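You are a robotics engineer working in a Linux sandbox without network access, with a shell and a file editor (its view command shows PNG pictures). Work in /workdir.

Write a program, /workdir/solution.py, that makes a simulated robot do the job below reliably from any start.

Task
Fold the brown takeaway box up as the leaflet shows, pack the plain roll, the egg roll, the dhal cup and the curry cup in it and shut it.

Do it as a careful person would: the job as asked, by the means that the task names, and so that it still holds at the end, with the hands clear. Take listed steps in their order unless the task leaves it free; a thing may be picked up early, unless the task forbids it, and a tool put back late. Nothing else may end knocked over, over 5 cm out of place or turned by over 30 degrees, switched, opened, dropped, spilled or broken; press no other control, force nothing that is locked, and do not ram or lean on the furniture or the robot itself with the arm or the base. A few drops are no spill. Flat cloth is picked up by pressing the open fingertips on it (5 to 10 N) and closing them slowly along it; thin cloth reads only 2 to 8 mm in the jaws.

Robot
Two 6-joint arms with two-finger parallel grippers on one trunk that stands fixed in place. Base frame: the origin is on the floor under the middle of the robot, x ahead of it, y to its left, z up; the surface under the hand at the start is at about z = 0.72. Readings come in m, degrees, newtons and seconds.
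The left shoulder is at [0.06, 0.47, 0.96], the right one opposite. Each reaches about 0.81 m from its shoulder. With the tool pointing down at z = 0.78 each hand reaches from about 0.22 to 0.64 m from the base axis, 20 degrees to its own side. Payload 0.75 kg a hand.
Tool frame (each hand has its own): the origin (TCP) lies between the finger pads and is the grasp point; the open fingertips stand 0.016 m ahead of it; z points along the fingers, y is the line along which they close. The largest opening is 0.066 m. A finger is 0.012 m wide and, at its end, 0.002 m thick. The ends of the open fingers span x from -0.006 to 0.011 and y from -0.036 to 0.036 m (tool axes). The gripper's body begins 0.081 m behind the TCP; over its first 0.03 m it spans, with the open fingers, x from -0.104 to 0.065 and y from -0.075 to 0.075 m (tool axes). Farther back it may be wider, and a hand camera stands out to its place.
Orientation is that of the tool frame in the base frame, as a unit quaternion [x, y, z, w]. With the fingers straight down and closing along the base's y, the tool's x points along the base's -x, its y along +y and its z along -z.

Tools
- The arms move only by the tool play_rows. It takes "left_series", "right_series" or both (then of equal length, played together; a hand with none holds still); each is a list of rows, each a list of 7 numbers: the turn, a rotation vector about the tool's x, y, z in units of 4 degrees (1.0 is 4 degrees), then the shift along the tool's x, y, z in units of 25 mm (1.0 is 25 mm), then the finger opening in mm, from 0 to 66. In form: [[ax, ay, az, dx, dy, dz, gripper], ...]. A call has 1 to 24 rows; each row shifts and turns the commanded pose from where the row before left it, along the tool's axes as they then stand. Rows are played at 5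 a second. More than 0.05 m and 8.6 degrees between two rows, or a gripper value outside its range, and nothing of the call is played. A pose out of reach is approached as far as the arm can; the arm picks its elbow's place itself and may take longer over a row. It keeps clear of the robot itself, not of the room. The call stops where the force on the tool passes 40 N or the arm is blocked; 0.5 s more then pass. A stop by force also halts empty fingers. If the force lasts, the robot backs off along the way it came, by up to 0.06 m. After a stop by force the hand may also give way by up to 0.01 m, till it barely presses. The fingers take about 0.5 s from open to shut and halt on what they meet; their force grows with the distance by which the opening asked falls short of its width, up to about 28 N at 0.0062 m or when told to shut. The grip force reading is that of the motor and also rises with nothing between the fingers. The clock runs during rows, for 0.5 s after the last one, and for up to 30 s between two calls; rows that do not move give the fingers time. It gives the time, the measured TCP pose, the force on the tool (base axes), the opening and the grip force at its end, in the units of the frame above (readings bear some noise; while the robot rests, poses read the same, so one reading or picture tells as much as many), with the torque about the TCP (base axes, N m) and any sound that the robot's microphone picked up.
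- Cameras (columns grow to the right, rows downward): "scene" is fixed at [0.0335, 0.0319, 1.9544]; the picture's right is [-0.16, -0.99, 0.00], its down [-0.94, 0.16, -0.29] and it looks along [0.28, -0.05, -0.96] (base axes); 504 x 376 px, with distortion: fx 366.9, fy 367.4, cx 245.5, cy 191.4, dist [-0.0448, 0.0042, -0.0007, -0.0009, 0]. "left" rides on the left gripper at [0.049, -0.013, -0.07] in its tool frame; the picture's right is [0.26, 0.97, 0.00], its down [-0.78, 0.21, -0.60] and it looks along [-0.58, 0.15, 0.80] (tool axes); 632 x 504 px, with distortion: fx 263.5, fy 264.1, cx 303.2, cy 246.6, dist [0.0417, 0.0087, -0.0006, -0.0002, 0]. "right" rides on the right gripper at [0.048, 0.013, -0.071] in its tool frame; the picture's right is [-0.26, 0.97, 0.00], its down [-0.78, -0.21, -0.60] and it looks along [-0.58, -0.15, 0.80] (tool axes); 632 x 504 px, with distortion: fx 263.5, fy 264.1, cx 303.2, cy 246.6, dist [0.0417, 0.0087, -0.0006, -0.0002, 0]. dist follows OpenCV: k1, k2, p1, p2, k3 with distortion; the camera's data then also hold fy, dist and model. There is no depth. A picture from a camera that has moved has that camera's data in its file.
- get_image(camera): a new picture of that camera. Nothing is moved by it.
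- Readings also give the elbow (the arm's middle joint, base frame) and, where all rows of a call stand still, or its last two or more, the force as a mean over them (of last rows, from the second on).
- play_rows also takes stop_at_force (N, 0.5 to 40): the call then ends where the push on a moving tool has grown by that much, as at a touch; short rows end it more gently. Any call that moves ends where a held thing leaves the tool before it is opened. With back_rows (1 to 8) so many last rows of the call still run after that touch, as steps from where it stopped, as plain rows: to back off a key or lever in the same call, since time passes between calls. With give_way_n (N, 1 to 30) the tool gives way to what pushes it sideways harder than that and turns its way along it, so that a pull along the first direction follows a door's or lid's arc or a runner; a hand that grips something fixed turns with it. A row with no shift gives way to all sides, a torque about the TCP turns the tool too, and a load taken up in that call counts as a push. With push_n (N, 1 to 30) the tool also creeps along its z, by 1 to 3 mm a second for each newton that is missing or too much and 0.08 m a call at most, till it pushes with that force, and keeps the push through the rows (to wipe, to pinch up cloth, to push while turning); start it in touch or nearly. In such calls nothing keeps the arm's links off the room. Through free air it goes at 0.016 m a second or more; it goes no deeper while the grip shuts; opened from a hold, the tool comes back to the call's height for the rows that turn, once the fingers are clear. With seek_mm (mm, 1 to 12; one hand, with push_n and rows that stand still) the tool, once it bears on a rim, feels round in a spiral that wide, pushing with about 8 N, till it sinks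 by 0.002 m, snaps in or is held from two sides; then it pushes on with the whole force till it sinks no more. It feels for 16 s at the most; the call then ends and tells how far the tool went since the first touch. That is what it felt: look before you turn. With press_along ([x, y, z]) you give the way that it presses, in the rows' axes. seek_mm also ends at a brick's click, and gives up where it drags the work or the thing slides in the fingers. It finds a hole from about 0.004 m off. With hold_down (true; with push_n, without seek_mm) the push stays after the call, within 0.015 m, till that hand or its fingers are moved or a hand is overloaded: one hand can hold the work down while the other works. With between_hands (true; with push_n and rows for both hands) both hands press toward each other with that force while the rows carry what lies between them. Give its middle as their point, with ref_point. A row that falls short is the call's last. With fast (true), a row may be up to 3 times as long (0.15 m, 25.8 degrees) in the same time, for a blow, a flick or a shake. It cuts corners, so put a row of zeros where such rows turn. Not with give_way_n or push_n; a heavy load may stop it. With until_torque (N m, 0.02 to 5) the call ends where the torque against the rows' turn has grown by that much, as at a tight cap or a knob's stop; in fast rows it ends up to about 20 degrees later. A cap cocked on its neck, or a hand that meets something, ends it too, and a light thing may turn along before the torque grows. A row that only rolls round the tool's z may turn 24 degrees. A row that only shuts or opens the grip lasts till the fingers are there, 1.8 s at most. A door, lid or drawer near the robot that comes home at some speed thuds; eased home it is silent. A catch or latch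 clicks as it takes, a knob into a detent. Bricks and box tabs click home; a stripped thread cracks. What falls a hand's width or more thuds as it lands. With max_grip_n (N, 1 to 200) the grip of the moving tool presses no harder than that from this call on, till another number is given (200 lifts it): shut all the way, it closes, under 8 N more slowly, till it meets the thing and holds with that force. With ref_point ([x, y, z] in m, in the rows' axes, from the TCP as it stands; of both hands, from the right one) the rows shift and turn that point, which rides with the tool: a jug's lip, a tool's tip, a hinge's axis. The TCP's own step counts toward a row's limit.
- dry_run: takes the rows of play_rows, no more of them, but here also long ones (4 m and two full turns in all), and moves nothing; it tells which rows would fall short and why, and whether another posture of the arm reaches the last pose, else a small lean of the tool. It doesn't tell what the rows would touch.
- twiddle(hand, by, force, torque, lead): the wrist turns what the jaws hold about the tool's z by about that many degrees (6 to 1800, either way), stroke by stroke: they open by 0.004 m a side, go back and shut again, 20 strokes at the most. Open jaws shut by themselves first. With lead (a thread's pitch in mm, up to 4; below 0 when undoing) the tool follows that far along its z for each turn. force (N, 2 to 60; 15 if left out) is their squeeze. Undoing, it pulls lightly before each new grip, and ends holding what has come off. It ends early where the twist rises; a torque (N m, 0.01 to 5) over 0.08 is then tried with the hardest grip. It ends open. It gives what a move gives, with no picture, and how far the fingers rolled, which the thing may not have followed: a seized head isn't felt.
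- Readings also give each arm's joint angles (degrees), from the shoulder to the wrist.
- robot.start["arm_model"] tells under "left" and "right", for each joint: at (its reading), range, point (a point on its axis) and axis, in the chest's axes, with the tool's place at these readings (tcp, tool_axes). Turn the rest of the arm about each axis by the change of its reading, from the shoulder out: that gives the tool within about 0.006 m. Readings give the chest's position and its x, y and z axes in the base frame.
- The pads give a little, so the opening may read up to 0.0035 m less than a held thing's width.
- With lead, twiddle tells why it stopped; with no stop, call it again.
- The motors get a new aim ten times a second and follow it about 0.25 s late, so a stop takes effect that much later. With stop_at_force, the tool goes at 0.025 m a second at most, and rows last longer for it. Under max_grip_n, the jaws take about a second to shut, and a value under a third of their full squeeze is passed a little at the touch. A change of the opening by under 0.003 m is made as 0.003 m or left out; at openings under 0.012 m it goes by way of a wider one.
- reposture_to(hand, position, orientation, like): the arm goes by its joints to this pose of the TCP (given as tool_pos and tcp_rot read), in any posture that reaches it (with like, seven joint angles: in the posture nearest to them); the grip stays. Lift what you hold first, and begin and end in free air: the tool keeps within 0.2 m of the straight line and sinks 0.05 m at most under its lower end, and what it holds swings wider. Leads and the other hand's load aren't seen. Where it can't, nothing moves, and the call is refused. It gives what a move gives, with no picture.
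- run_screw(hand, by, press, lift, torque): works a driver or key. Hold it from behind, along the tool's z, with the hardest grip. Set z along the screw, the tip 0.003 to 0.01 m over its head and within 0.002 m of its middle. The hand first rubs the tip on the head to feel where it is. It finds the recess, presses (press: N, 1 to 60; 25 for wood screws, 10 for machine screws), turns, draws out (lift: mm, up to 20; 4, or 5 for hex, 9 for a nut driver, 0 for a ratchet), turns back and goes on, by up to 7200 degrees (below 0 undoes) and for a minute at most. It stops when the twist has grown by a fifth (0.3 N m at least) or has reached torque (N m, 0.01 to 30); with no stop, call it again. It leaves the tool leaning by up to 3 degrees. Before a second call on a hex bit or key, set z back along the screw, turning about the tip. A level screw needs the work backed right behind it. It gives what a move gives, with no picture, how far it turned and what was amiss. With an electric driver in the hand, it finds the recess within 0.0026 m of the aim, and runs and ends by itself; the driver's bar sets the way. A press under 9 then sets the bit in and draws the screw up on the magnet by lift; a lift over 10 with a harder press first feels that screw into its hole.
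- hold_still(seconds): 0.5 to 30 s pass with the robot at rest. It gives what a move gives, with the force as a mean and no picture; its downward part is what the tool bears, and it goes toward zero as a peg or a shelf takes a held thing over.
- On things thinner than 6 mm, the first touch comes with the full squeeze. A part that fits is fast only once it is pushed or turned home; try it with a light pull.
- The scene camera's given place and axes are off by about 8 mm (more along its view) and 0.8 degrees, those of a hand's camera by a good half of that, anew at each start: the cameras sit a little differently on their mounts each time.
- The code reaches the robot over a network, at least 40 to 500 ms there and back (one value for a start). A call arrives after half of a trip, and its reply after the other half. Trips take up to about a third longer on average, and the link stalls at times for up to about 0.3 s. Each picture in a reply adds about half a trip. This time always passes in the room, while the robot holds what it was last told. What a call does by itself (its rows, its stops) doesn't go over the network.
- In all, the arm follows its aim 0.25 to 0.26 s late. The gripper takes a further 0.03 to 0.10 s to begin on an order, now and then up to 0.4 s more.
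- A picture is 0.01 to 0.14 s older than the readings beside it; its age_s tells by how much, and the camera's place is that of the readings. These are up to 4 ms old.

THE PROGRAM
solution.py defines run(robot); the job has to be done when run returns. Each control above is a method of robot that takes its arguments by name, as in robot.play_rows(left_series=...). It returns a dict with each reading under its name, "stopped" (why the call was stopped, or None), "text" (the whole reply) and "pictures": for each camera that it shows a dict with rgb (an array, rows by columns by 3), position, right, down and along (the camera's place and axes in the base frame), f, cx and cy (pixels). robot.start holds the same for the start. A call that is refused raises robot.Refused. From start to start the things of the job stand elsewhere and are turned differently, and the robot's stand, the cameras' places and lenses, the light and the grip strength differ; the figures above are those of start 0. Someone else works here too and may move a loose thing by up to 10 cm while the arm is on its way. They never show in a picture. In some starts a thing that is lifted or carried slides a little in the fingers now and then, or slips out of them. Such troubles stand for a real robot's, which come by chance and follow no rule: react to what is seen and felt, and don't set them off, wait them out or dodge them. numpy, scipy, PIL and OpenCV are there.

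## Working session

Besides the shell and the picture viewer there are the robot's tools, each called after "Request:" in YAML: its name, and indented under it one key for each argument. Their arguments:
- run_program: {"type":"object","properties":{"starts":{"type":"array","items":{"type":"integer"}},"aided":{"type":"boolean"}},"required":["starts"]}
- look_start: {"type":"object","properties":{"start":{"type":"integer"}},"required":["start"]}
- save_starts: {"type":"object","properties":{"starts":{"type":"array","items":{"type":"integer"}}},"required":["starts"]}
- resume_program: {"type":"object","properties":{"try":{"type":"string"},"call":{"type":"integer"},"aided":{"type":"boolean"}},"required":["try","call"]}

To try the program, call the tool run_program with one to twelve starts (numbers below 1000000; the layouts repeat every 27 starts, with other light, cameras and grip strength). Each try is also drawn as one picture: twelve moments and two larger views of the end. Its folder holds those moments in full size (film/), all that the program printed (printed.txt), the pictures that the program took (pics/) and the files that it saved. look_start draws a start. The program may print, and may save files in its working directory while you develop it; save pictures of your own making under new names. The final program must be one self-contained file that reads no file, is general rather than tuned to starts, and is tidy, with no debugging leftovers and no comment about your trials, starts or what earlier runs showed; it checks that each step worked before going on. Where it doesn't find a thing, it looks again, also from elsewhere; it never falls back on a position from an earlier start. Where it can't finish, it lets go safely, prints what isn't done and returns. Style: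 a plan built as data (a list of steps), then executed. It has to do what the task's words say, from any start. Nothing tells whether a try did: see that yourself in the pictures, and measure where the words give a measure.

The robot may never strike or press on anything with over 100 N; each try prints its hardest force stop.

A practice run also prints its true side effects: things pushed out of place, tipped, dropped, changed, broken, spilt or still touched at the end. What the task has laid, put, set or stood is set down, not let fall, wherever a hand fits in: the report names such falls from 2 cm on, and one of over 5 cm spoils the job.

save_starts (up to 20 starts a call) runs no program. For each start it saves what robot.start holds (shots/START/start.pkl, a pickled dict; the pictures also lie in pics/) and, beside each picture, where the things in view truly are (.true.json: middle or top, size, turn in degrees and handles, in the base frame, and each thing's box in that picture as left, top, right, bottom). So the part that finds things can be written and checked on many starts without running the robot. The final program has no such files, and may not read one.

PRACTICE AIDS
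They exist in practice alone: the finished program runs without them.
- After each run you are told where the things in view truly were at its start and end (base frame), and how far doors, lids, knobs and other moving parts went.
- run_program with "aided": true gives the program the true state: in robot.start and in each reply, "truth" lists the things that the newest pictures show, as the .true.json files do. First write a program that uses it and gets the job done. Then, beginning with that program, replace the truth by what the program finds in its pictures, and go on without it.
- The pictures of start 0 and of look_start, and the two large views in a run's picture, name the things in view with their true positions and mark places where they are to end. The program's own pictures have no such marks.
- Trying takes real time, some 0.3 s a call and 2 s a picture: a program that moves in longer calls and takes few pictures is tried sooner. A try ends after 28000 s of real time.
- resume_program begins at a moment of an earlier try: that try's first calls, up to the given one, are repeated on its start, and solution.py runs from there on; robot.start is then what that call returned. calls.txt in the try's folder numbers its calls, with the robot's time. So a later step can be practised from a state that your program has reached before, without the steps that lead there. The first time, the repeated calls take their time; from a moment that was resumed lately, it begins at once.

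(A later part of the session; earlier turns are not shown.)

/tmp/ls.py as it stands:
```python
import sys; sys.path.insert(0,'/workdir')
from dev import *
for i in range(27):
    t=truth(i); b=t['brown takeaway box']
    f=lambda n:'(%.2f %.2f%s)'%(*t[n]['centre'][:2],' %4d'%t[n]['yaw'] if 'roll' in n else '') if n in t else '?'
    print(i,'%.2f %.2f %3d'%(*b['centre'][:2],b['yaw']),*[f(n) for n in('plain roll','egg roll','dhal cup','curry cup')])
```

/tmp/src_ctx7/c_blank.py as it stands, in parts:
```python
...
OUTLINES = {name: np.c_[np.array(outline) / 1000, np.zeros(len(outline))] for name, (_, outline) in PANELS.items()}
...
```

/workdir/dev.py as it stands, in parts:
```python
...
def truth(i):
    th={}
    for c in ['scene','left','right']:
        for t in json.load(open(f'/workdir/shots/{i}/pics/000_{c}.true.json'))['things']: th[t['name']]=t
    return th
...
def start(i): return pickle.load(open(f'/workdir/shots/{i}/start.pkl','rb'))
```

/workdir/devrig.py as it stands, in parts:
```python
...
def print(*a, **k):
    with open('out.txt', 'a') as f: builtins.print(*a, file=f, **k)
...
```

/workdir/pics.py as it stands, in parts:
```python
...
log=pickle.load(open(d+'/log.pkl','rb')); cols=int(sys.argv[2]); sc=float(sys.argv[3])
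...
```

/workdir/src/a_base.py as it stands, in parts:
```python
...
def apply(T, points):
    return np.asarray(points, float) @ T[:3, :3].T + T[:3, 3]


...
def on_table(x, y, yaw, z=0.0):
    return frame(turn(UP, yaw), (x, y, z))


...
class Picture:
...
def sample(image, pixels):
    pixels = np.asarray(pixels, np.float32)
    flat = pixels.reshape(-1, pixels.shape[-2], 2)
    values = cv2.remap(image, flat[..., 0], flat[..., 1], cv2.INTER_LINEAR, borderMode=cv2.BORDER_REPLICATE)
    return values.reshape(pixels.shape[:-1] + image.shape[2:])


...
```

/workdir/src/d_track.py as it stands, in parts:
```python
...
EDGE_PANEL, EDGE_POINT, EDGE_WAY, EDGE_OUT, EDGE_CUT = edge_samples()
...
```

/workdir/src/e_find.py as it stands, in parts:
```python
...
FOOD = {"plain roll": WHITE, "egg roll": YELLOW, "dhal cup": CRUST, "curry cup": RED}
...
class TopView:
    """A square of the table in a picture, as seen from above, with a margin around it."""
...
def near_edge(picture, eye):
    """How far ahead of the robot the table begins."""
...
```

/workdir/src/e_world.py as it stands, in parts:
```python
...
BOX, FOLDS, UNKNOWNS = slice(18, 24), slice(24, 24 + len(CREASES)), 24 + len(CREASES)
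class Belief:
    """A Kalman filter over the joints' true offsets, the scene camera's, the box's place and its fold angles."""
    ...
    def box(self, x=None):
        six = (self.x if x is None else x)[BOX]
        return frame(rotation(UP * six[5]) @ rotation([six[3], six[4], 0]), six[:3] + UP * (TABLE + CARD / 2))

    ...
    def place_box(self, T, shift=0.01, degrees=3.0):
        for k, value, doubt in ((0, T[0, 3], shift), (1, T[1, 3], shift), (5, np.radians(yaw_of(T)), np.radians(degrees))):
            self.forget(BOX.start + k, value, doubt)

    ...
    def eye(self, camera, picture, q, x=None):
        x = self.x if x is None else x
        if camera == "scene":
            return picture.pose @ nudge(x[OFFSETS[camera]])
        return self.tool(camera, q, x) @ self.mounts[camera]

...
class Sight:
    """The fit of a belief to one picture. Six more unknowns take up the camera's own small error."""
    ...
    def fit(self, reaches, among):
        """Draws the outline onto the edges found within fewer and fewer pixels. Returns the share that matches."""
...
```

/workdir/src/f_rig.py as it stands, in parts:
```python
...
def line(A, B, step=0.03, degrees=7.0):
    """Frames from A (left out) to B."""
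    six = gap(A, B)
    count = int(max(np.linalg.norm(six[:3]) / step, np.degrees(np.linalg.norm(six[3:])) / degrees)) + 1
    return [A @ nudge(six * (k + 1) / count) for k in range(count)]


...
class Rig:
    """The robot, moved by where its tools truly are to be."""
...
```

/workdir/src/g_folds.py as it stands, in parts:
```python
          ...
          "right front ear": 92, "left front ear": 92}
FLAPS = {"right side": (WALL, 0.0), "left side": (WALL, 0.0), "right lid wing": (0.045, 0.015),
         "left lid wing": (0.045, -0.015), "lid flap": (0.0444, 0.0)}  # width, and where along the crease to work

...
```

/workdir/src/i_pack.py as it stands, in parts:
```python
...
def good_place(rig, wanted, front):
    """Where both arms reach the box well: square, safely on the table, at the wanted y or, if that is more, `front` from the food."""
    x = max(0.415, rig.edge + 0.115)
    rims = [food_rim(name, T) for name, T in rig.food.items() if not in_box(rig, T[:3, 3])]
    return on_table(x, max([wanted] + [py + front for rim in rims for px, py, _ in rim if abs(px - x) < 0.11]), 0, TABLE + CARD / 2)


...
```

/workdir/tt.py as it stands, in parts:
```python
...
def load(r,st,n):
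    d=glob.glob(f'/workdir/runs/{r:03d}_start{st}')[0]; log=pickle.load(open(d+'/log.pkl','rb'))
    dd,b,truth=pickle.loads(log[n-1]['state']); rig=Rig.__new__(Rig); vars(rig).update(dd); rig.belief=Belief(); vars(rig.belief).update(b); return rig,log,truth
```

```bash
cd /workdir; cat src/e_find.py; python3 /tmp/ls.py
```

```text
# ---------------------------------------------------------------- finding things by their colours

# Colours are warmth and redness beyond those of the table.
WHITE, BROWN, CRUST, YELLOW, RED = (-0.01, 0.0), (0.16, 0.04), (0.205, 0.06), (0.45, 0.07), (0.19, 0.15)
FOOD = {"plain roll": WHITE, "egg roll": YELLOW, "dhal cup": CRUST, "curry cup": RED}
ROLL, CUP = np.array([0.042, 0.115, 0.027]), np.array([0.051, 0.051, 0.028])


def grid(xs, ys):
    return np.stack(np.meshgrid(xs, ys, indexing="ij"), axis=-1)


def food_marks(name):
    """Points of a thing, the colours that may show at them, and how much they count. A roll lies along y."""
    x, y = grid(*[np.arange(-0.068, 0.0681, 0.002)] * 2).reshape(-1, 2).T
    if "cup" in name:
        r, points = np.hypot(x, y), np.c_[x, y, np.full(len(x), CUP[2])]
        return [(points[r < 0.0175], [WHITE], 0.3), (points[(r > 0.0185) & (r < 0.0252)], [FOOD[name]], 0.5),
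                (points[(r > 0.028) & (r < 0.035)], [WHITE, BROWN], 0.2)]
    points = np.c_[x, y, ROLL[2] / 2 * (1 + np.sqrt(np.maximum(0, 1 - (x / 0.021) ** 2 - (y / 0.0575) ** 8)))]
    beyond = np.maximum(np.abs(x) - 0.021, np.abs(y) - 0.0575)
    lettered = (np.abs(x) < 0.007) & (np.abs(y) < 0.018)
    return [(points[(beyond < 0) & (np.abs(y) < 0.025) & ~lettered], [FOOD[name]], 0.3),
            (points[(beyond < -0.001) & (np.abs(y) > 0.027)], [CRUST], 0.45),
            (points[(beyond > 0.002) & (beyond < 0.009)], [WHITE], 0.25)]


def box_marks(angles, eye):
    """The same for the box at these fold angles; the eye is given in the box's frame."""
    frames, flat = panel_frames(angles), grid(np.arange(-0.15, 0.15, 0.005), np.arange(-0.2, 0.34, 0.005)).reshape(-1, 2)
    flat = np.c_[flat, np.zeros(len(flat))]
    card = np.vstack([apply(frames[name], flat[covers(name, flat[:, :2])]) for name in PANELS])
    around = np.vstack([posed(frames, EDGE_PANEL, EDGE_POINT + EDGE_OUT * step) for step in (0.006, 0.012, 0.018)])
    return [(card, [BROWN], 0.5), (around[np.isinf(first_hit(frames, eye, around - eye))], [WHITE], 0.5)]


class TopView:
    """A square of the table in a picture, as seen from above, with a margin around it."""

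    def __init__(self, picture, eye, centre, reach, step=0.0025, height=0.0, margin=0.0):
        self.picture, self.eye, self.step, self.level = picture, eye, step, TABLE + height
        steps = np.arange(-reach - margin, reach + margin + 1e-6, step)
        self.places = grid(centre[0] + steps, centre[1] + steps)
        self.beyond = np.abs(grid(steps, steps)).max(axis=2) > reach
        points = apply(inverse(eye), np.dstack([self.places, np.full(self.places.shape[:2], self.level)]))
        self.pixels = picture.project(points)
        self.shown = picture.inside(self.pixels) & (points[..., 2] > 0.03) & (sample(picture.hidden, self.pixels) < 0.01)
        self.colours = np.dstack([picture.warmth, picture.redness])
        seen = sample(self.colours, self.pixels)[self.shown]
        if len(seen):
            low, high = np.percentile(seen[:, 0], (10, 40))
            self.colours = self.colours - np.median(seen[(seen[:, 0] >= low) & (seen[:, 0] <= high)], axis=0).astype(np.float32)

    def unlike(self, colours):
        """For each pixel of the picture, how far it is from these colours, from 0 to 1."""
        far = np.min([(((self.colours - colour) / (max(0.15, colour[0] / 2), 0.085)) ** 2).sum(axis=2) for colour in colours], axis=0)
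        return np.where(self.picture.hidden > 0, 0.5, np.minimum(far, 1)).astype(np.float32)

    def find(self, marks, yaws, floor=0.0):
        """The frame at which the marks fit best, and their misfit from 0 to 1."""
        maps = [self.unlike(colours) for _, colours, _ in marks]
        flat = [np.where(self.shown, sample(image, self.pixels), 0.5).astype(np.float32) - 0.5 for image in maps]
        middle, eye = np.r_[self.places.mean(axis=(0, 1)), TABLE + floor], self.eye[:3, 3]
        half = int(max(np.linalg.norm(points, axis=1).max() for points, _, _ in marks) / self.step * 1.5)
        best = (np.inf,)
        for yaw in yaws:
            misfit = 1.0 * self.beyond
            for (points, _, weight), image in zip(marks, flat):
                rays = apply(on_table(*middle[:2], yaw, middle[2]), points) - eye
                cells = (eye + rays * (self.level - eye[2]) / rays[:, 2:] - middle)[:, :2] / self.step
                kernel = np.zeros((2 * half + 1, 2 * half + 1), np.float32)
                np.add.at(kernel, tuple(np.clip(np.round(cells).astype(int) + half, 0, 2 * half).T), weight / len(points))
                misfit = misfit + cv2.filter2D(image, -1, kernel, borderType=cv2.BORDER_CONSTANT)
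            best = min(best, (misfit.min(), *self.places.reshape(-1, 2)[misfit.argmin()], yaw))

        def misfit(place):
            T, total = inverse(self.eye) @ on_table(*place, TABLE + floor), 0.0
            for (points, _, weight), image in zip(marks, maps):
                pixels = self.picture.project(apply(T, points))
                total += weight * np.where(self.picture.inside(pixels), sample(image, pixels[None])[0], 0.5).mean()
            return total

        place, moves = np.array(best[1:]), np.diag([1, 1, 1000 * (len(yaws) > 1)])
        for size in np.repeat([0.003, 0.0015, 0.0007, 0.0003], 4):
            place = min(place + size * np.vstack([np.zeros(3), moves, -moves]), key=misfit)
        return on_table(*place, TABLE + floor), misfit(place)


def find_food(picture, eye, name, centre, reach, floor=0.0):
    view = TopView(picture, eye, centre, reach, height=0.022, margin=0.07)
    return view.find(food_marks(name), range(0, 180, 10) if "roll" in name else [0], floor)


def near_edge(picture, eye):
    """How far ahead of the robot the table begins."""
    view = TopView(picture, eye, (0.42, 0.2), 0.235)
    shade = np.log(sample(picture.grey, view.pixels) + 10)
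    bare = view.shown & (sample(view.colours[..., 0], view.pixels) < 0.08)
    steps = (np.clip((shade[6:] - shade[:-6]) / 0.15, 0, 1) * bare[6:]).sum(axis=1) / (bare[6:].sum(axis=1) + 20)
    steps = steps[:len(steps) // 2]
    return view.places[3 + np.flatnonzero(steps > 0.7 * steps.max())[-1], 0, 0] - 0.005
0 0.37 0.31   9 (0.62 0.07    6) (0.47 -0.03  -77) (0.46 0.05) (0.32 0.03)
1 0.39 0.24  34 (0.45 -0.04  -96) (0.57 -0.15  -89) (0.32 -0.04) (0.28 -0.13)
2 0.42 0.29 -15 (0.53 0.01  -86) (0.53 -0.09  -77) (0.39 -0.04) (0.30 -0.01)
3 0.39 0.30 -34 (0.52 0.05  -90) (0.51 -0.03  -85) (0.40 0.06) (0.32 0.05)
4 0.43 0.21  36 (0.58 -0.02  -11) (0.47 -0.14  -94) (0.40 -0.04) (0.34 -0.12)
5 0.53 0.33  -7 (0.38 0.04  172) (0.60 0.06 -106) (0.47 0.05) (0.51 -0.03)
6 0.48 0.20  -4 (0.58 -0.04  -97) (0.53 -0.15  -81) (0.33 -0.11) (0.47 -0.06)
7 0.41 0.20  17 (0.56 -0.07  -88) (0.51 -0.14  101) (0.39 -0.07) (0.30 -0.10)
8 0.44 0.22  13 (0.48 -0.01  -80) (0.51 -0.09  -79) (0.30 -0.09) (0.29 -0.01)
9 0.44 0.22   4 (0.57 -0.08  -52) (0.44 -0.05 -177) (0.30 0.04) (0.29 -0.09)
10 0.48 0.18  -1 (0.59 -0.11 -108) (0.43 -0.12 -167) (0.34 -0.02) (0.35 -0.12)
11 0.50 0.26  13 (0.56 -0.01  -93) (0.42 0.02  -95) (0.30 -0.09) (0.39 -0.08)
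12 0.38 0.17 -10 (0.42 -0.06   85) (0.57 -0.11   73) (0.34 -0.15) (0.45 -0.13)
13 0.49 0.26  -5 (0.57 0.01  -95) (0.62 -0.10  -90) (0.41 0.04) (0.46 -0.06)
14 0.38 0.25 -22 (0.51 0.01  -91) (0.43 -0.07   97) (0.32 -0.06) (0.63 -0.08)
15 0.38 0.24  11 (0.54 0.01 -106) (0.45 -0.10  -84) (0.33 -0.03) (0.43 -0.03)
16 0.47 0.19  18 (0.53 -0.05 -111) (0.58 -0.14  -90) (0.36 -0.05) (0.35 -0.15)
17 0.42 0.21  -3 (0.49 -0.04  -88) (0.55 -0.15  -91) (0.33 -0.10) (0.42 -0.11)
18 0.47 0.27  16 (0.50 0.01  -98) (0.55 -0.07  -79) (0.32 -0.09) (0.35 0.04)
19 0.44 0.34  10 (0.42 0.05  -93) (0.60 0.06  -90) (0.30 -0.01) (0.29 0.09)
20 0.40 0.23  22 (0.48 0.01  -90) (0.53 -0.08  -97) (0.42 -0.10) (0.32 -0.02)
21 0.40 0.28  -1 (0.56 0.04   78) (0.57 -0.03  -89) (0.28 0.04) (0.39 -0.03)
22 0.41 0.18   3 (0.54 -0.07  -95) (0.55 -0.13  -87) (0.38 -0.05) (0.44 -0.14)
23 0.49 0.26  -9 (0.58 0.01   86) (0.59 -0.08  -81) (0.34 -0.07) (0.46 -0.06)
24 0.44 0.31 -18 (0.58 0.12  -89) (0.54 0.03 -108) (0.33 0.01) (0.40 0.03)
25 0.46 0.15  15 (0.56 -0.05  -90) (0.48 -0.16  -92) (0.36 -0.06) (0.35 -0.15)
26 0.44 0.21  -5 (0.56 -0.06  -84) (0.57 -0.14  -74) (0.29 -0.09) (0.39 -0.09)
```

```bash
cd /workdir; cat mk.py devrig.py fake.py
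```

```text
"""mk.py [dev] [NAME=VALUE ...] [run:call] [extra.py] -> solution.py"""
import glob,sys,pickle
def source():
    return ''.join(open(f).read() for f in sorted(glob.glob('/workdir/src/[a-y]_*.py')))
if __name__=='__main__':
    s=source()
    if sys.argv[1:]:
        s+=open('/workdir/devrig.py').read()
        for a in sys.argv[1:]:
            if '=' in a: s+=a+'\n'
            elif ':' in a:
                r,n=a.split(':'); r,_,st=r.partition('/'); d=sorted(glob.glob(f'/workdir/runs/{int(r):03d}_start{st or chr(42)}'))[0]; log=pickle.load(open(d+'/log.pkl','rb')); n=int(n)
                s+='RESUME=%r\nRESUME_AT=%d\nFIRST=%d\n'%(log[n-1]['state'],n,(log[n] if n<len(log) else log[n-1])['step']); print(d,s[-9:])
            elif a.endswith('.py'): s+=open(a).read()
    open('/workdir/solution.py','w').write(s)


# ================================================================ development wrapper
import pickle, builtins, copy, traceback, sys as _sys, time as _time
def print(*a, **k):
    with open('out.txt', 'a') as f: builtins.print(*a, file=f, **k)
np.set_printoptions(precision=4, suppress=True, linewidth=200)
BOXN = 'brown takeaway box'
def short(n): return ''.join(w[0] for w in n.split()).upper() if n != 'lid' else 'lid'
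def ints(v, s=1): return ','.join('%d' % round(x * s) for x in v)
class Spy:
    """Logs every call; keeps the newest truth of each thing."""
    def __init__(s, robot):
        s.r = robot; s.start = robot.start; s.Refused = robot.Refused; s.log = []; s.truth = {}; s.fresh = set(); s.rig = None; s.step = 0; s.shown = {}; s.pending = None; s.take(robot.start)
    def take(s, r):
        s.fresh = set()
        for t in r.get('truth') or []: s.truth[t['name']] = t; s.fresh.add(t['name'])
    def flush(s):
        if s.log and s.log[-1]['kind'] != 'old' and 'state' not in s.log[-1]: s.log[-1]['state'] = s.state()
        if s.pending:
            e, s.pending, rig = s.pending, None, s.rig; out = ''
            Bi = inverse(rig.belief.box())
            for h in HANDS:
                if h + '_series' in e['kw']:
                    out += f" {h[0]} {ints(apply(Bi @ rig.tool(h), TIP), 1000)} e{ints(Bi[:3, :3] @ rig.miss(h), 1000)} F{ints(Bi[:3, :3] @ rig.force(h))} w{1000 * rig.width(h):.1f}/{rig.reading[h + '_gripper_force']:.0f}"
            if e['kind'] != 'pic': print(f"#{len(s.log)} {e['tag']}{out} |{s.tstate()}", *e['extra'])
    def __getattr__(s, name):
        def call(**kw):
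            s.flush()
            f = _sys._getframe(1); tags = []
            while f.f_code.co_name not in ('stepper', 'run', 'test', '<module>'):
                if not (isinstance(f.f_locals.get('self'), Rig) and f.f_code.co_name not in ('travel', 'park')): tags.append(f.f_code.co_name)
                last = f; f = f.f_back
            r = getattr(s.r, name)(**kw); s.take(r)
            e = dict(kind=name, kw=kw, r={k: v for k, v in r.items() if k != 'pictures'}, tag='<'.join(tags[:2]), step=s.step, extra=[])
            if name == 'get_image':
                c = kw['camera']; e.update(kind='pic', cam=c, pic=r['pictures'][c], q=None if c == 'scene' else s.rig.joints(c), before=copy.deepcopy(vars(s.rig.belief)), fits=[])
            else:
                e['extra'] = ['>> ' + l[:110] for l in r['text'].split('\n') if not l.startswith(('left_', 'right_', 'chest', 't:', 'stop', 'left joints', 'right joints'))] + (['>> ' + r['stopped'][:110]] if r['stopped'] else [])
            s.log.append(e); s.pending = e; return r
        return call
    def state(s):
        d = {k: v for k, v in vars(s.rig).items() if k not in ('robot', 'belief')}
        d['reading'] = {k: v for k, v in d['reading'].items() if k not in ('pictures', 'truth', 'arm_model')}
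        return pickle.dumps((d, vars(s.rig.belief), s.truth))
    def ang(s, n): return s.truth.get(BOXN + ' ' + n, {}).get('now', np.nan)
    def tstate(s):
        out = ''
        for k, t in sorted(s.truth.items()):
            v = np.array([t['now']]) if 'now' in t and k.startswith(BOXN) else np.r_[np.array(t['centre']) * 1000, t['yaw'], t['tilt']] if k == BOXN or k in FOOD else None
            if v is not None and np.abs(v - s.shown.get(k, 0)).max() > 1.9:
                s.shown[k] = v; out += f" {short(k[19:]) if 'now' in t else 'box' if k == BOXN else short(k)}={ints(v if len(v) == 1 or v[4] else v[:4] if k in FOOD else v[[0, 1, 3]])}"
        return out
_see_box, _fit, _see_food, _run = Belief.see_box, Sight.fit, see_food, run
def _fit2(self, *a):
    m = _fit(self, *a)
    if a[0] == (10, 6, 3, 3) and m - 0.02 * (SPY.match >= 0) > SPY.match: SPY.match = m - 0.02 * (SPY.match >= 0); SPY.sight = self
    return m
def _see_box2(w, camera, picture, q, moved, reach, least):
    SPY.match = -1; before = copy.deepcopy(vars(w)); ok = _see_box(w, camera, picture, q, moved, reach, least); t = SPY.truth.get(BOXN); x = SPY.sight.x; A = w.angles(x); B = w.box(x)
    SPY.log[-1].get('fits', []).append((before, moved, reach))
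    print(f"#{len(SPY.log)} LOOK {camera[0]} m{SPY.match:.2f}{'' if ok else ' BAD'} at {ints(B[:2, 3], 1000)},{yaw_of(B):.0f}", *([f"err {ints(B[:2, 3] - t['centre'][:2], 1000)},{yaw_of(B) - t['yaw']:.1f}"] if t else []),
          *[f'{short(k)}={v:.0f}({SPY.ang(k):.0f})' for k, v in A.items() if k in moved or (abs(v - SPY.ang(k)) > 3.5 and BOXN + ' ' + k in SPY.fresh)])
    return ok
_find_food = find_food
def find_food(picture, eye, name, *a):
    T, m = _find_food(picture, eye, name, *a); t = SPY.truth.get(name)
    print(f"#{len(SPY.log)} FOOD {name} m{m:.2f} at {ints(T[:2, 3], 1000)},{yaw_of(T):.0f}", *([f"err {ints(T[:2, 3] - t['centre'][:2], 1000)},{((yaw_of(T) - t['yaw'] + 90) % 180 - 90) * ('roll' in name):.0f}"] if t else []))
    return T, m
Belief.see_box, Sight.fit = _see_box2, _fit2
_Rig = Rig
class Rig(_Rig):
    def __init__(self, spy):
        if 'RESUME' in globals():
            d, b, truth = pickle.loads(RESUME); spy.truth = {**truth, **spy.truth}
            vars(self).update(d); self.robot = spy; self.belief = Belief(); vars(self.belief).update(b); spy.log = [dict(kind='old')] * RESUME_AT
        else: _Rig.__init__(self, spy)
        spy.rig = self
class Enough(Exception): pass
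def run(robot):
    global SPY, PLAN
    SPY = Spy(robot); t0 = _time.time(); count = {}
    def wrap(k, title, action):
        def stepper(rig, *a):
            SPY.flush(); SPY.step = k; count[k] = count.get(k, 0) + 1
            if k > globals().get('LAST', 99) or count[k] > globals().get('TRIES', 99): raise Enough
            print(f'== {k} {title} (after #{len(SPY.log)}, {_time.time() - t0:.0f}s)')
            try: return action(rig, *a)
            except Trouble:
                SPY.flush()
                if count[k] >= globals().get('TRIES', 99): print('!!', traceback.format_exc().split('\n')[-2]); raise Enough
                raise
        return stepper
    PLAN = [(t, wrap(k, t, f), *a) for k, (t, f, *a) in enumerate(PLAN) if k >= globals().get('FIRST', 0)]
    try: test(Rig(SPY)) if 'test' in globals() else _run(SPY)
    except Enough: pass
    except Exception: print(traceback.format_exc())
    SPY.flush(); print(f'== end (after #{len(SPY.log)}, {_time.time() - t0:.0f}s)', ' '.join(f'{short(k)}={SPY.ang(k):.0f}' for k in CREASES))
    for k, e in enumerate(SPY.log[:-1]):
        if e['kind'] == 'pic' and SPY.log[k + 1]['kind'] == 'pic' and 0: e.pop('state', None)
    pickle.dump(SPY.log, open('log.pkl', 'wb'))
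"""fake.py [layouts] : runs the plan on an ideal kinematic stand-in, to catch code and reach errors."""
import sys,os,pickle,time,traceback,numpy as np
import dev,mk
def trial(i,tweak=None):
    g={}; exec(compile(mk.source(),'solution.py','exec'),g); st=dev.start(i); tr=dev.truth(i); notes=[]; low={}
    class R:
        class Refused(Exception): pass
        def __init__(s):
            s.start=st; s.r={k:v for k,v in st.items() if k!='pictures'}; s.q={h:g['joints_of'](s.r,h) for h in g['HANDS']}; s.cmd={h:g['links'](h,s.q[h])[0] for h in s.q}
            s.r.update(stopped=None,text='click'); s.n=0; s.item=None
        def play_rows(s,**kw):
            s.n+=1
            for h in g['HANDS']:
                for row in kw.get(h+'_series',[]):
                    row=np.array(row); assert np.linalg.norm(row[:3])*4<8.6 and np.linalg.norm(row[3:6])*25<50
                    s.cmd[h]=s.cmd[h]@g['nudge'](np.r_[row[3:6]*.025,np.radians(row[:3]*4)])
                    q=g['solve_joints'](h,s.cmd[h],s.q[h]); assert q is not None,'reach'; s.q[h]=q; s.r[h+'_width']=max(row[6]/1000,s.item or 0.003)
                    key=(cur[0],h[0]); low[key]=min(low.get(key,99),g['joint_room'](q))
                    pts=g['apply'](s.cmd[h],[(x,y,-.081) for x in(-.104,.065) for y in(-.075,.075)]+[(.0,y*(row[6]/2000+.02),-.03) for y in(-1,1)])
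                    if ((pts[:,0]<0.185)&(pts[:,2]<0.845)).any(): notes.append(cur[0]+' STAND')
                    if (pts[:,0]>0.64+(pts[:,2]-.72)*.3).any() and s.cmd[h][1,3]>0.05: notes.append(cur[0]+' FAR%.2f'%0)
                s.r[h+'_joint angles']=list(np.insert(np.degrees(s.q[h]*([-1,1,1,-1,1,-1] if h=='left' else 1)),2,0))
            s.r['left_force']=[0,0,17]
            return dict(s.r)
        def hold_still(s,**kw): s.n+=1; return dict(s.r)
    robot=R(); Rig=g['Rig']
    def look(s,c,moved=None,picture=None,reaches=0,least=0):
        robot.n+=1
        for k,v in (moved or {}).items(): s.belief.expect(k,v+(4 if 'ear' in k else 2 if v>45 else 0),1)
        return True
    Rig.glance=look; Rig.picture=lambda s,c:None; Rig.trim=lambda s,h:None; g['Belief'].feel=lambda *a:None
    def find_mounts(rig):
        for h in g['HANDS']: rig.belief.mounts[h]=g['inverse'](g['links'](h,rig.joints(h))[0])@g['Picture'](st['pictures'][h]).pose; rig.park(h)
    def find_box(rig):
        b=tr['brown takeaway box']; rig.belief.place_box(g['on_table'](*b['centre'][:2],b['yaw'])); p=g['Picture'](st['pictures']['scene']); rig.edge=g['near_edge'](p,p.pose)
        rig.food={n:g['on_table'](*tr[n]['centre'][:2],tr[n]['yaw'],.72) for n in g['FOOD']}
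    pick,put,reach=g['pick_up'],g['put_down'],g['into_reach']
    def pick_up(rig,h,n,way): robot.item=g['width_of'](n); notes.append(f"{n[0]}:{h[0]}{way[1]},{way[2]}c{1000*g['finger_room'](rig,n,rig.food[n]@g['holding'](n,*way)):.0f}"); pick(rig,h,n,way)
    def put_down(*a): put(*a); robot.item=None
    g.update(find_mounts=find_mounts,find_box=find_box,see_food=lambda *a:True,pick_up=pick_up,put_down=put_down)
    cur=['']; rig=Rig(robot); t0=time.time()
    for k,(title,f,*a) in enumerate(g['PLAN']):
        cur[0]=str(k); b=rig.belief.box()
        try: f(rig,*a)
        except Exception as e:
            notes.append(f'FAIL {k} {title}: {e} '+' '.join(f'{x.name}:{x.lineno}' for x in traceback.extract_tb(e.__traceback__)[1:])); break
        if np.abs(b-rig.belief.box()).max()>1e-3 and k: notes.append('%d->%.2f,%.2f'%(k,*rig.belief.box()[:2,3]))
    print(i,robot.n,'%.0fs'%(time.time()-t0),*dict.fromkeys(notes),'| tight',*[f'{k}{h}:{v:.0f}' for (k,h),v in low.items() if v<7],flush=True)
if __name__=='__main__':
    for i in map(int,sys.argv[1:] or range(27)): trial(i)
```

```bash
cd /workdir; cat tt.py pics.py sm.py ed.py; ls runs | tail -40 | tr '\n' ' '
```

```text
import mk,numpy as np,pickle,glob
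g={}; exec(mk.source(),g); globals().update(g)
def load(r,st,n):
    d=glob.glob(f'/workdir/runs/{r:03d}_start{st}')[0]; log=pickle.load(open(d+'/log.pkl','rb'))
    dd,b,truth=pickle.loads(log[n-1]['state']); rig=Rig.__new__(Rig); vars(rig).update(dd); rig.belief=Belief(); vars(rig.belief).update(b); return rig,log,truth
"""pics.py run_dir cols scale n1 n2 ... : montage of logged pictures (rotated upright), optional crop via CROP env"""
import sys,os,glob,pickle,cv2,numpy as np
d=sys.argv[1]
if d=='last': d=max(glob.glob('/workdir/runs/*'),key=os.path.getmtime)
elif not os.path.exists(d): r,_,s=d.partition('/'); d=sorted(glob.glob(f'/workdir/runs/{int(r):03d}_start{s or chr(42)}'))[0]
log=pickle.load(open(d+'/log.pkl','rb')); cols=int(sys.argv[2]); sc=float(sys.argv[3])
ns=[int(a) for a in sys.argv[4:]] or [k+1 for k,e in enumerate(log) if e['kind']=='pic']
ims=[]
for n in ns:
    e=log[n-1]; im=e['pic']['rgb'][:,:,::-1]
    if 'CROP' in os.environ: x0,y0,x1,y1=map(int,os.environ['CROP'].split(',')); im=im[y0:y1,x0:x1]
    if e['cam']!='scene': im=cv2.rotate(im,cv2.ROTATE_180)
    im=cv2.resize(np.ascontiguousarray(im),None,fx=sc,fy=sc,interpolation=cv2.INTER_CUBIC if sc>1 else cv2.INTER_AREA)
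    cv2.putText(im,f"{n} {e['cam'][0]} {e['tag']}",(3,14),0,0.5,(0,255,255),1); ims.append(im)
h=max(i.shape[0] for i in ims); w=max(i.shape[1] for i in ims); M=np.zeros((-(-len(ims)//cols)*h,cols*w,3),np.uint8)
for k,i in enumerate(ims): M[k//cols*h:k//cols*h+i.shape[0],k%cols*w:k%cols*w+i.shape[1]]=i
cv2.imwrite('/workdir/v/a.png',M)
"""sm.py [runs...] : compact per-step summary; sm.py run step[-step] : details"""
import sys,glob,os,re
def finds(r):
    r,_,s=r.partition('/'); return sorted(glob.glob(f'/workdir/runs/{int(r):03d}_start{s or "*"}'),key=lambda d:int(d.split('start')[1]))
def find(r): return finds(r)[0]
def lines(d): return open(d+'/out.txt').read().split('\n')
a=sys.argv[1:]
if len(a)>=2 and (a[1].startswith('s') or a[1].startswith('c')):
    d=find(a[0]); lo,_,hi=a[1][1:].partition('-'); lo=int(lo); hi=int(hi or lo); step=-1; n=0
    for l in lines(d):
        m=re.match(r'== (\d+)',l)
        if m: step=int(m.group(1))
        m=re.match(r'#(\d+)',l)
        if m: n=int(m.group(1))
        if lo<=(step if a[1][0]=='s' else n)<=hi and not(len(a)>2 and re.search(a[2],l)): print(re.sub(r'stopped in |; the commanded pose.*|\(left hand\)|<fold_flap|<fold_ear|<pack','',l)[:190])
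else:
    for d in [d for r in a for d in finds(r)]:
        out=[]; L=lines(d)
        for l in L:
            m=re.match(r'== (\d+) .*#(\d+)',l)
            if m: out.append(f'{m.group(1)}@{m.group(2)}')
            elif l.startswith('== end') : out.append('\n   '+l[3:])
            elif 'BAD' in l: out.append('['+' '.join(l.split()[:5:2])+']')
            elif '>>' in l and 'left the tool' not in l and 'click' not in l: out.append('['+l.split()[0]+l[l.index('>>')+2:][:70]+']')
            elif l and not l.startswith('#'): out.append('\n   '+l[:200].replace('<run_path>.',''))
        print(os.path.basename(d),' '.join(out))
def sub(path, *pairs):
    path='/workdir/'+path; s=open(path).read()
    for a,b in zip(pairs[::2],pairs[1::2]):
        assert s.count(a)>=1,(path,a)
        s=s.replace(a,b)
    open(path,'w').write(s)
046_start17 047_start17 048_start17 049_start17 050_start17 051_start17 052_start17 053_start17 054_start17 055_start17 056_start17 057_start17 058_start17 059_start17 060_start17 061_start17 062_start17 063_start17 064_start17 065_start17 066_start17 067_start17 068_start17 069_start0 069_start13 069_start17 070_start0 070_start13 070_start17 071_start0 071_start13 071_start17 072_start0 072_start13 072_start17 073_start17 074_start0 074_start13 074_start17 075_start13 
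```

```bash
cd /workdir; cat > a_.py <<'E'
from tt import *
for st in (0,13,17):
    d=f'/workdir/runs/074_start{st}'; log=pickle.load(open(d+'/log.pkl','rb'))
    ks=[k for k,e in enumerate(log) if e['kind']=='pic' and e['cam']=='scene']
    p=Picture(log[ks[0]]['pic'])
    out=[]
    for n in (ks[0]+1,40,100,250):
        rig,_,tr=load(74,st,n); b=tr['brown takeaway box']['centre']
        out.append((n,round(near_edge(p,rig.eye('scene',p)),4),np.round(rig.belief.box()[:2,3]-b[:2],4),np.round(rig.belief.x[12:18],4)))
    print(st,ks,round(near_edge(p,p.pose),4),round(rig.edge,4)); [print('  ',o) for o in out]
print([ (t['name'],t.get('centre'),t.get('size')) for t in tr.values() if 'now' not in t])
E
python3 a_.py; python3 pics.py 75/13 2 0.8 367 375 377 387
```

```text
0 [4, 5] 0.2625 0.2625
   (5, np.float64(0.245), array([-0.0029,  0.003 ]), array([ 0.0001,  0.0006,  0.0072, -0.0144, -0.0016,  0.0009]))
   (40, np.float64(0.2475), array([0.0008, 0.0043]), array([ 0.0011, -0.0014,  0.0072, -0.0141, -0.0034, -0.0006]))
   (100, np.float64(0.2475), array([0.0026, 0.0054]), array([ 0.001 , -0.0014,  0.0076, -0.0143, -0.0037,  0.0001]))
   (250, np.float64(0.245), array([0.0045, 0.0063]), array([ 0.0008, -0.0013,  0.0078, -0.0144, -0.0038,  0.0001]))
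13 [4, 5] 0.33 0.33
   (5, np.float64(0.35), array([ 0.0071, -0.0065]), array([ 0.0001, -0.0004, -0.0031,  0.0044, -0.0174,  0.0063]))
   (40, np.float64(0.3475), array([0.0024, 0.0066]), array([ 0.0009,  0.003 , -0.0079, -0.0033, -0.0211, -0.0137]))
   (100, np.float64(0.3475), array([0.0028, 0.0079]), array([ 0.001 ,  0.0032, -0.0082, -0.0036, -0.0211, -0.0143]))
   (250, np.float64(0.3475), array([0.0046, 0.0037]), array([ 0.0008,  0.0033, -0.008 , -0.0037, -0.021 , -0.014 ]))
17 [4, 5] 0.305 0.305
   (5, np.float64(0.3075), array([0.0148, 0.0004]), array([-0.0001, -0.0001, -0.0007,  0.0014,  0.0021, -0.0008]))
   (40, np.float64(0.2975), array([ 0.0122, -0.0049]), array([ 0.0004,  0.0019, -0.004 , -0.0045,  0.0044,  0.0134]))
   (100, np.float64(0.2975), array([ 0.0071, -0.0047]), array([ 0.0004,  0.0018, -0.0037, -0.0043,  0.0045,  0.0139]))
   (250, np.float64(0.295), array([ 0.0077, -0.0009]), array([ 0.0002,  0.0019, -0.0036, -0.0048,  0.0039,  0.0142]))
[('brown takeaway box', [0.407, 0.245, 0.721], [0.193, 0.163, 0.003]), ('plain roll', [0.489, -0.044, 0.733], [0.042, 0.115, 0.027]), ('brown takeaway box inside', None, [0.166, 0.126]), ('egg roll', [0.553, -0.154, 0.733], [0.042, 0.115, 0.027]), ('dhal cup', [0.33, -0.102, 0.734], [0.051, 0.051, 0.028]), ('curry cup', [0.422, -0.109, 0.734], [0.051, 0.051, 0.028]), ('yellow day tag', [0.252, 0.643, 0.748], [0.04, 0.004, 0.046]), ('blue tub lid', [0.445, 0.66, 0.736], [0.272, 0.152, 0.032]), ('peg holder', [0.252, 0.685, 0.729], [0.14, 0.036, 0.018]), ('folded orange t-shirt', [0.526, -0.369, 0.729], [0.286, 0.372, 0.02]), ('leaflet', [0.77, 0.097, 0.841], [0.42, 0.227, 0.242])]
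```

View /workdir/v/a.png

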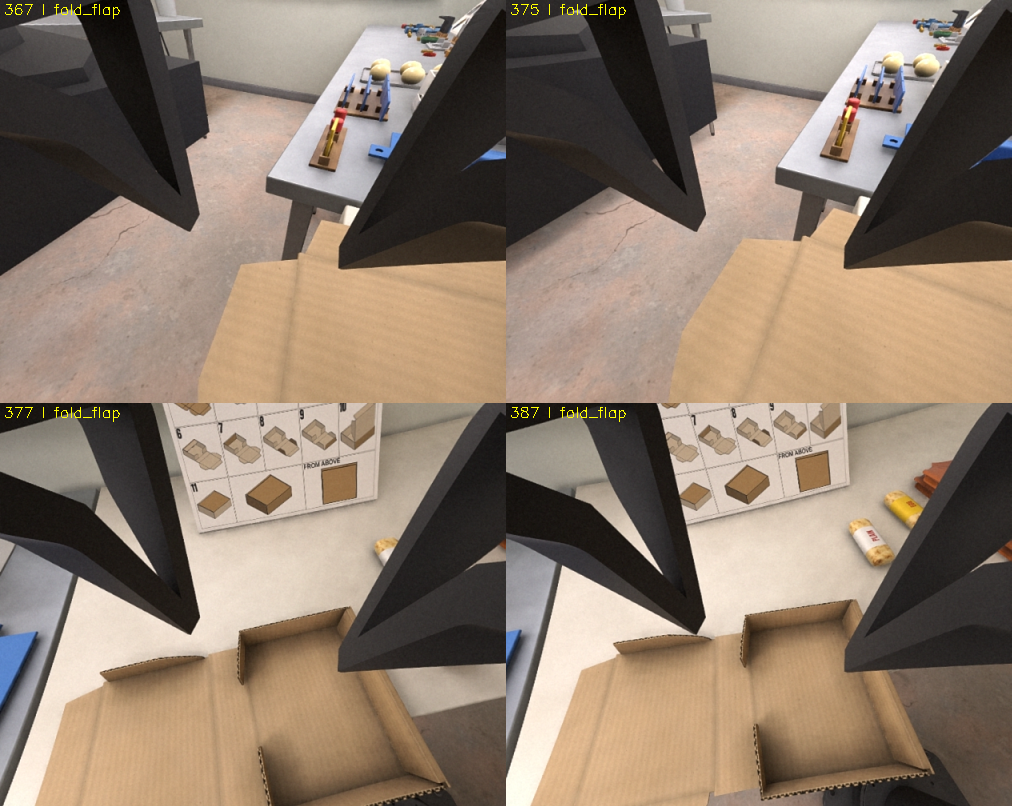

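```bash
cd /workdir; cat > a_.py <<'E'
from tt import *
import dev
ims=[];E={}
for i in range(27):
    st=dev.start(i); tr=dev.truth(i); p=Picture(st['pictures']['scene']); b=tr['brown takeaway box']
    w=Belief(); w.place_box(on_table(*b['centre'][:2],b['yaw']),0.0003,0.05)
    s=Sight(w,'scene',p,None); m=s.fit((30,20,10,5,3,3),EDGE_PANEL>=0); w.x=s.x[:UNKNOWNS]
    eye=w.eye('scene',p,None); e=near_edge(p,eye); E[i]=round(float(e),3)
    v=TopView(p,eye,(0.45,0.3),0.45,0.003); im=np.clip(sample(p.rgb,v.pixels),0,255).astype(np.uint8)[:,:,::-1].copy()
    rig=Rig.__new__(Rig); rig.belief=w; rig.edge=e; w.place_box(on_table(2,2,0)); rig.food={n:on_table(*tr[n]['centre'][:2],tr[n]['yaw'],.72) for n in FOOD}
    for want,front,col in ((0.24,0.21,(0,0,255)),(0.21,0.21,(255,0,0))):
        T=good_place(rig,want,front)
        for n in ('lid','lid flap','left lid wing','right lid wing','floor'):
            q=(apply(T,OUTLINES[n])[:,:2]-(0,-0.15))/0.003
            cv2.polylines(im,[np.round(q[:,::-1]).astype(np.int32)],True,col,1)
    cv2.line(im,(0,int(e/0.003)),(300,int(e/0.003)),(0,255,0),1)
    im=cv2.rotate(im[55:235,130:],cv2.ROTATE_180); cv2.putText(im,f'{i} m{m:.1f}',(3,14),0,0.5,(0,255,255),1); ims.append(im)
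print(E)
ims+=[ims[0]*0]; cv2.imwrite('v/a.png',np.vstack([np.hstack(ims[k*7:k*7+7]) for k in range(4)]))
E
python3 a_.py
```

```text
{0: 0.245, 1: 0.245, 2: 0.243, 3: 0.243, 4: 0.243, 5: 0.293, 6: 0.293, 7: 0.243, 8: 0.24, 9: 0.243, 10: 0.293, 11: 0.243, 12: 0.243, 13: 0.343, 14: 0.243, 15: 0.243, 16: 0.29, 17: 0.293, 18: 0.243, 19: 0.243, 20: 0.245, 21: 0.243, 22: 0.295, 23: 0.293, 24: 0.293, 25: 0.293, 26: 0.243}
```

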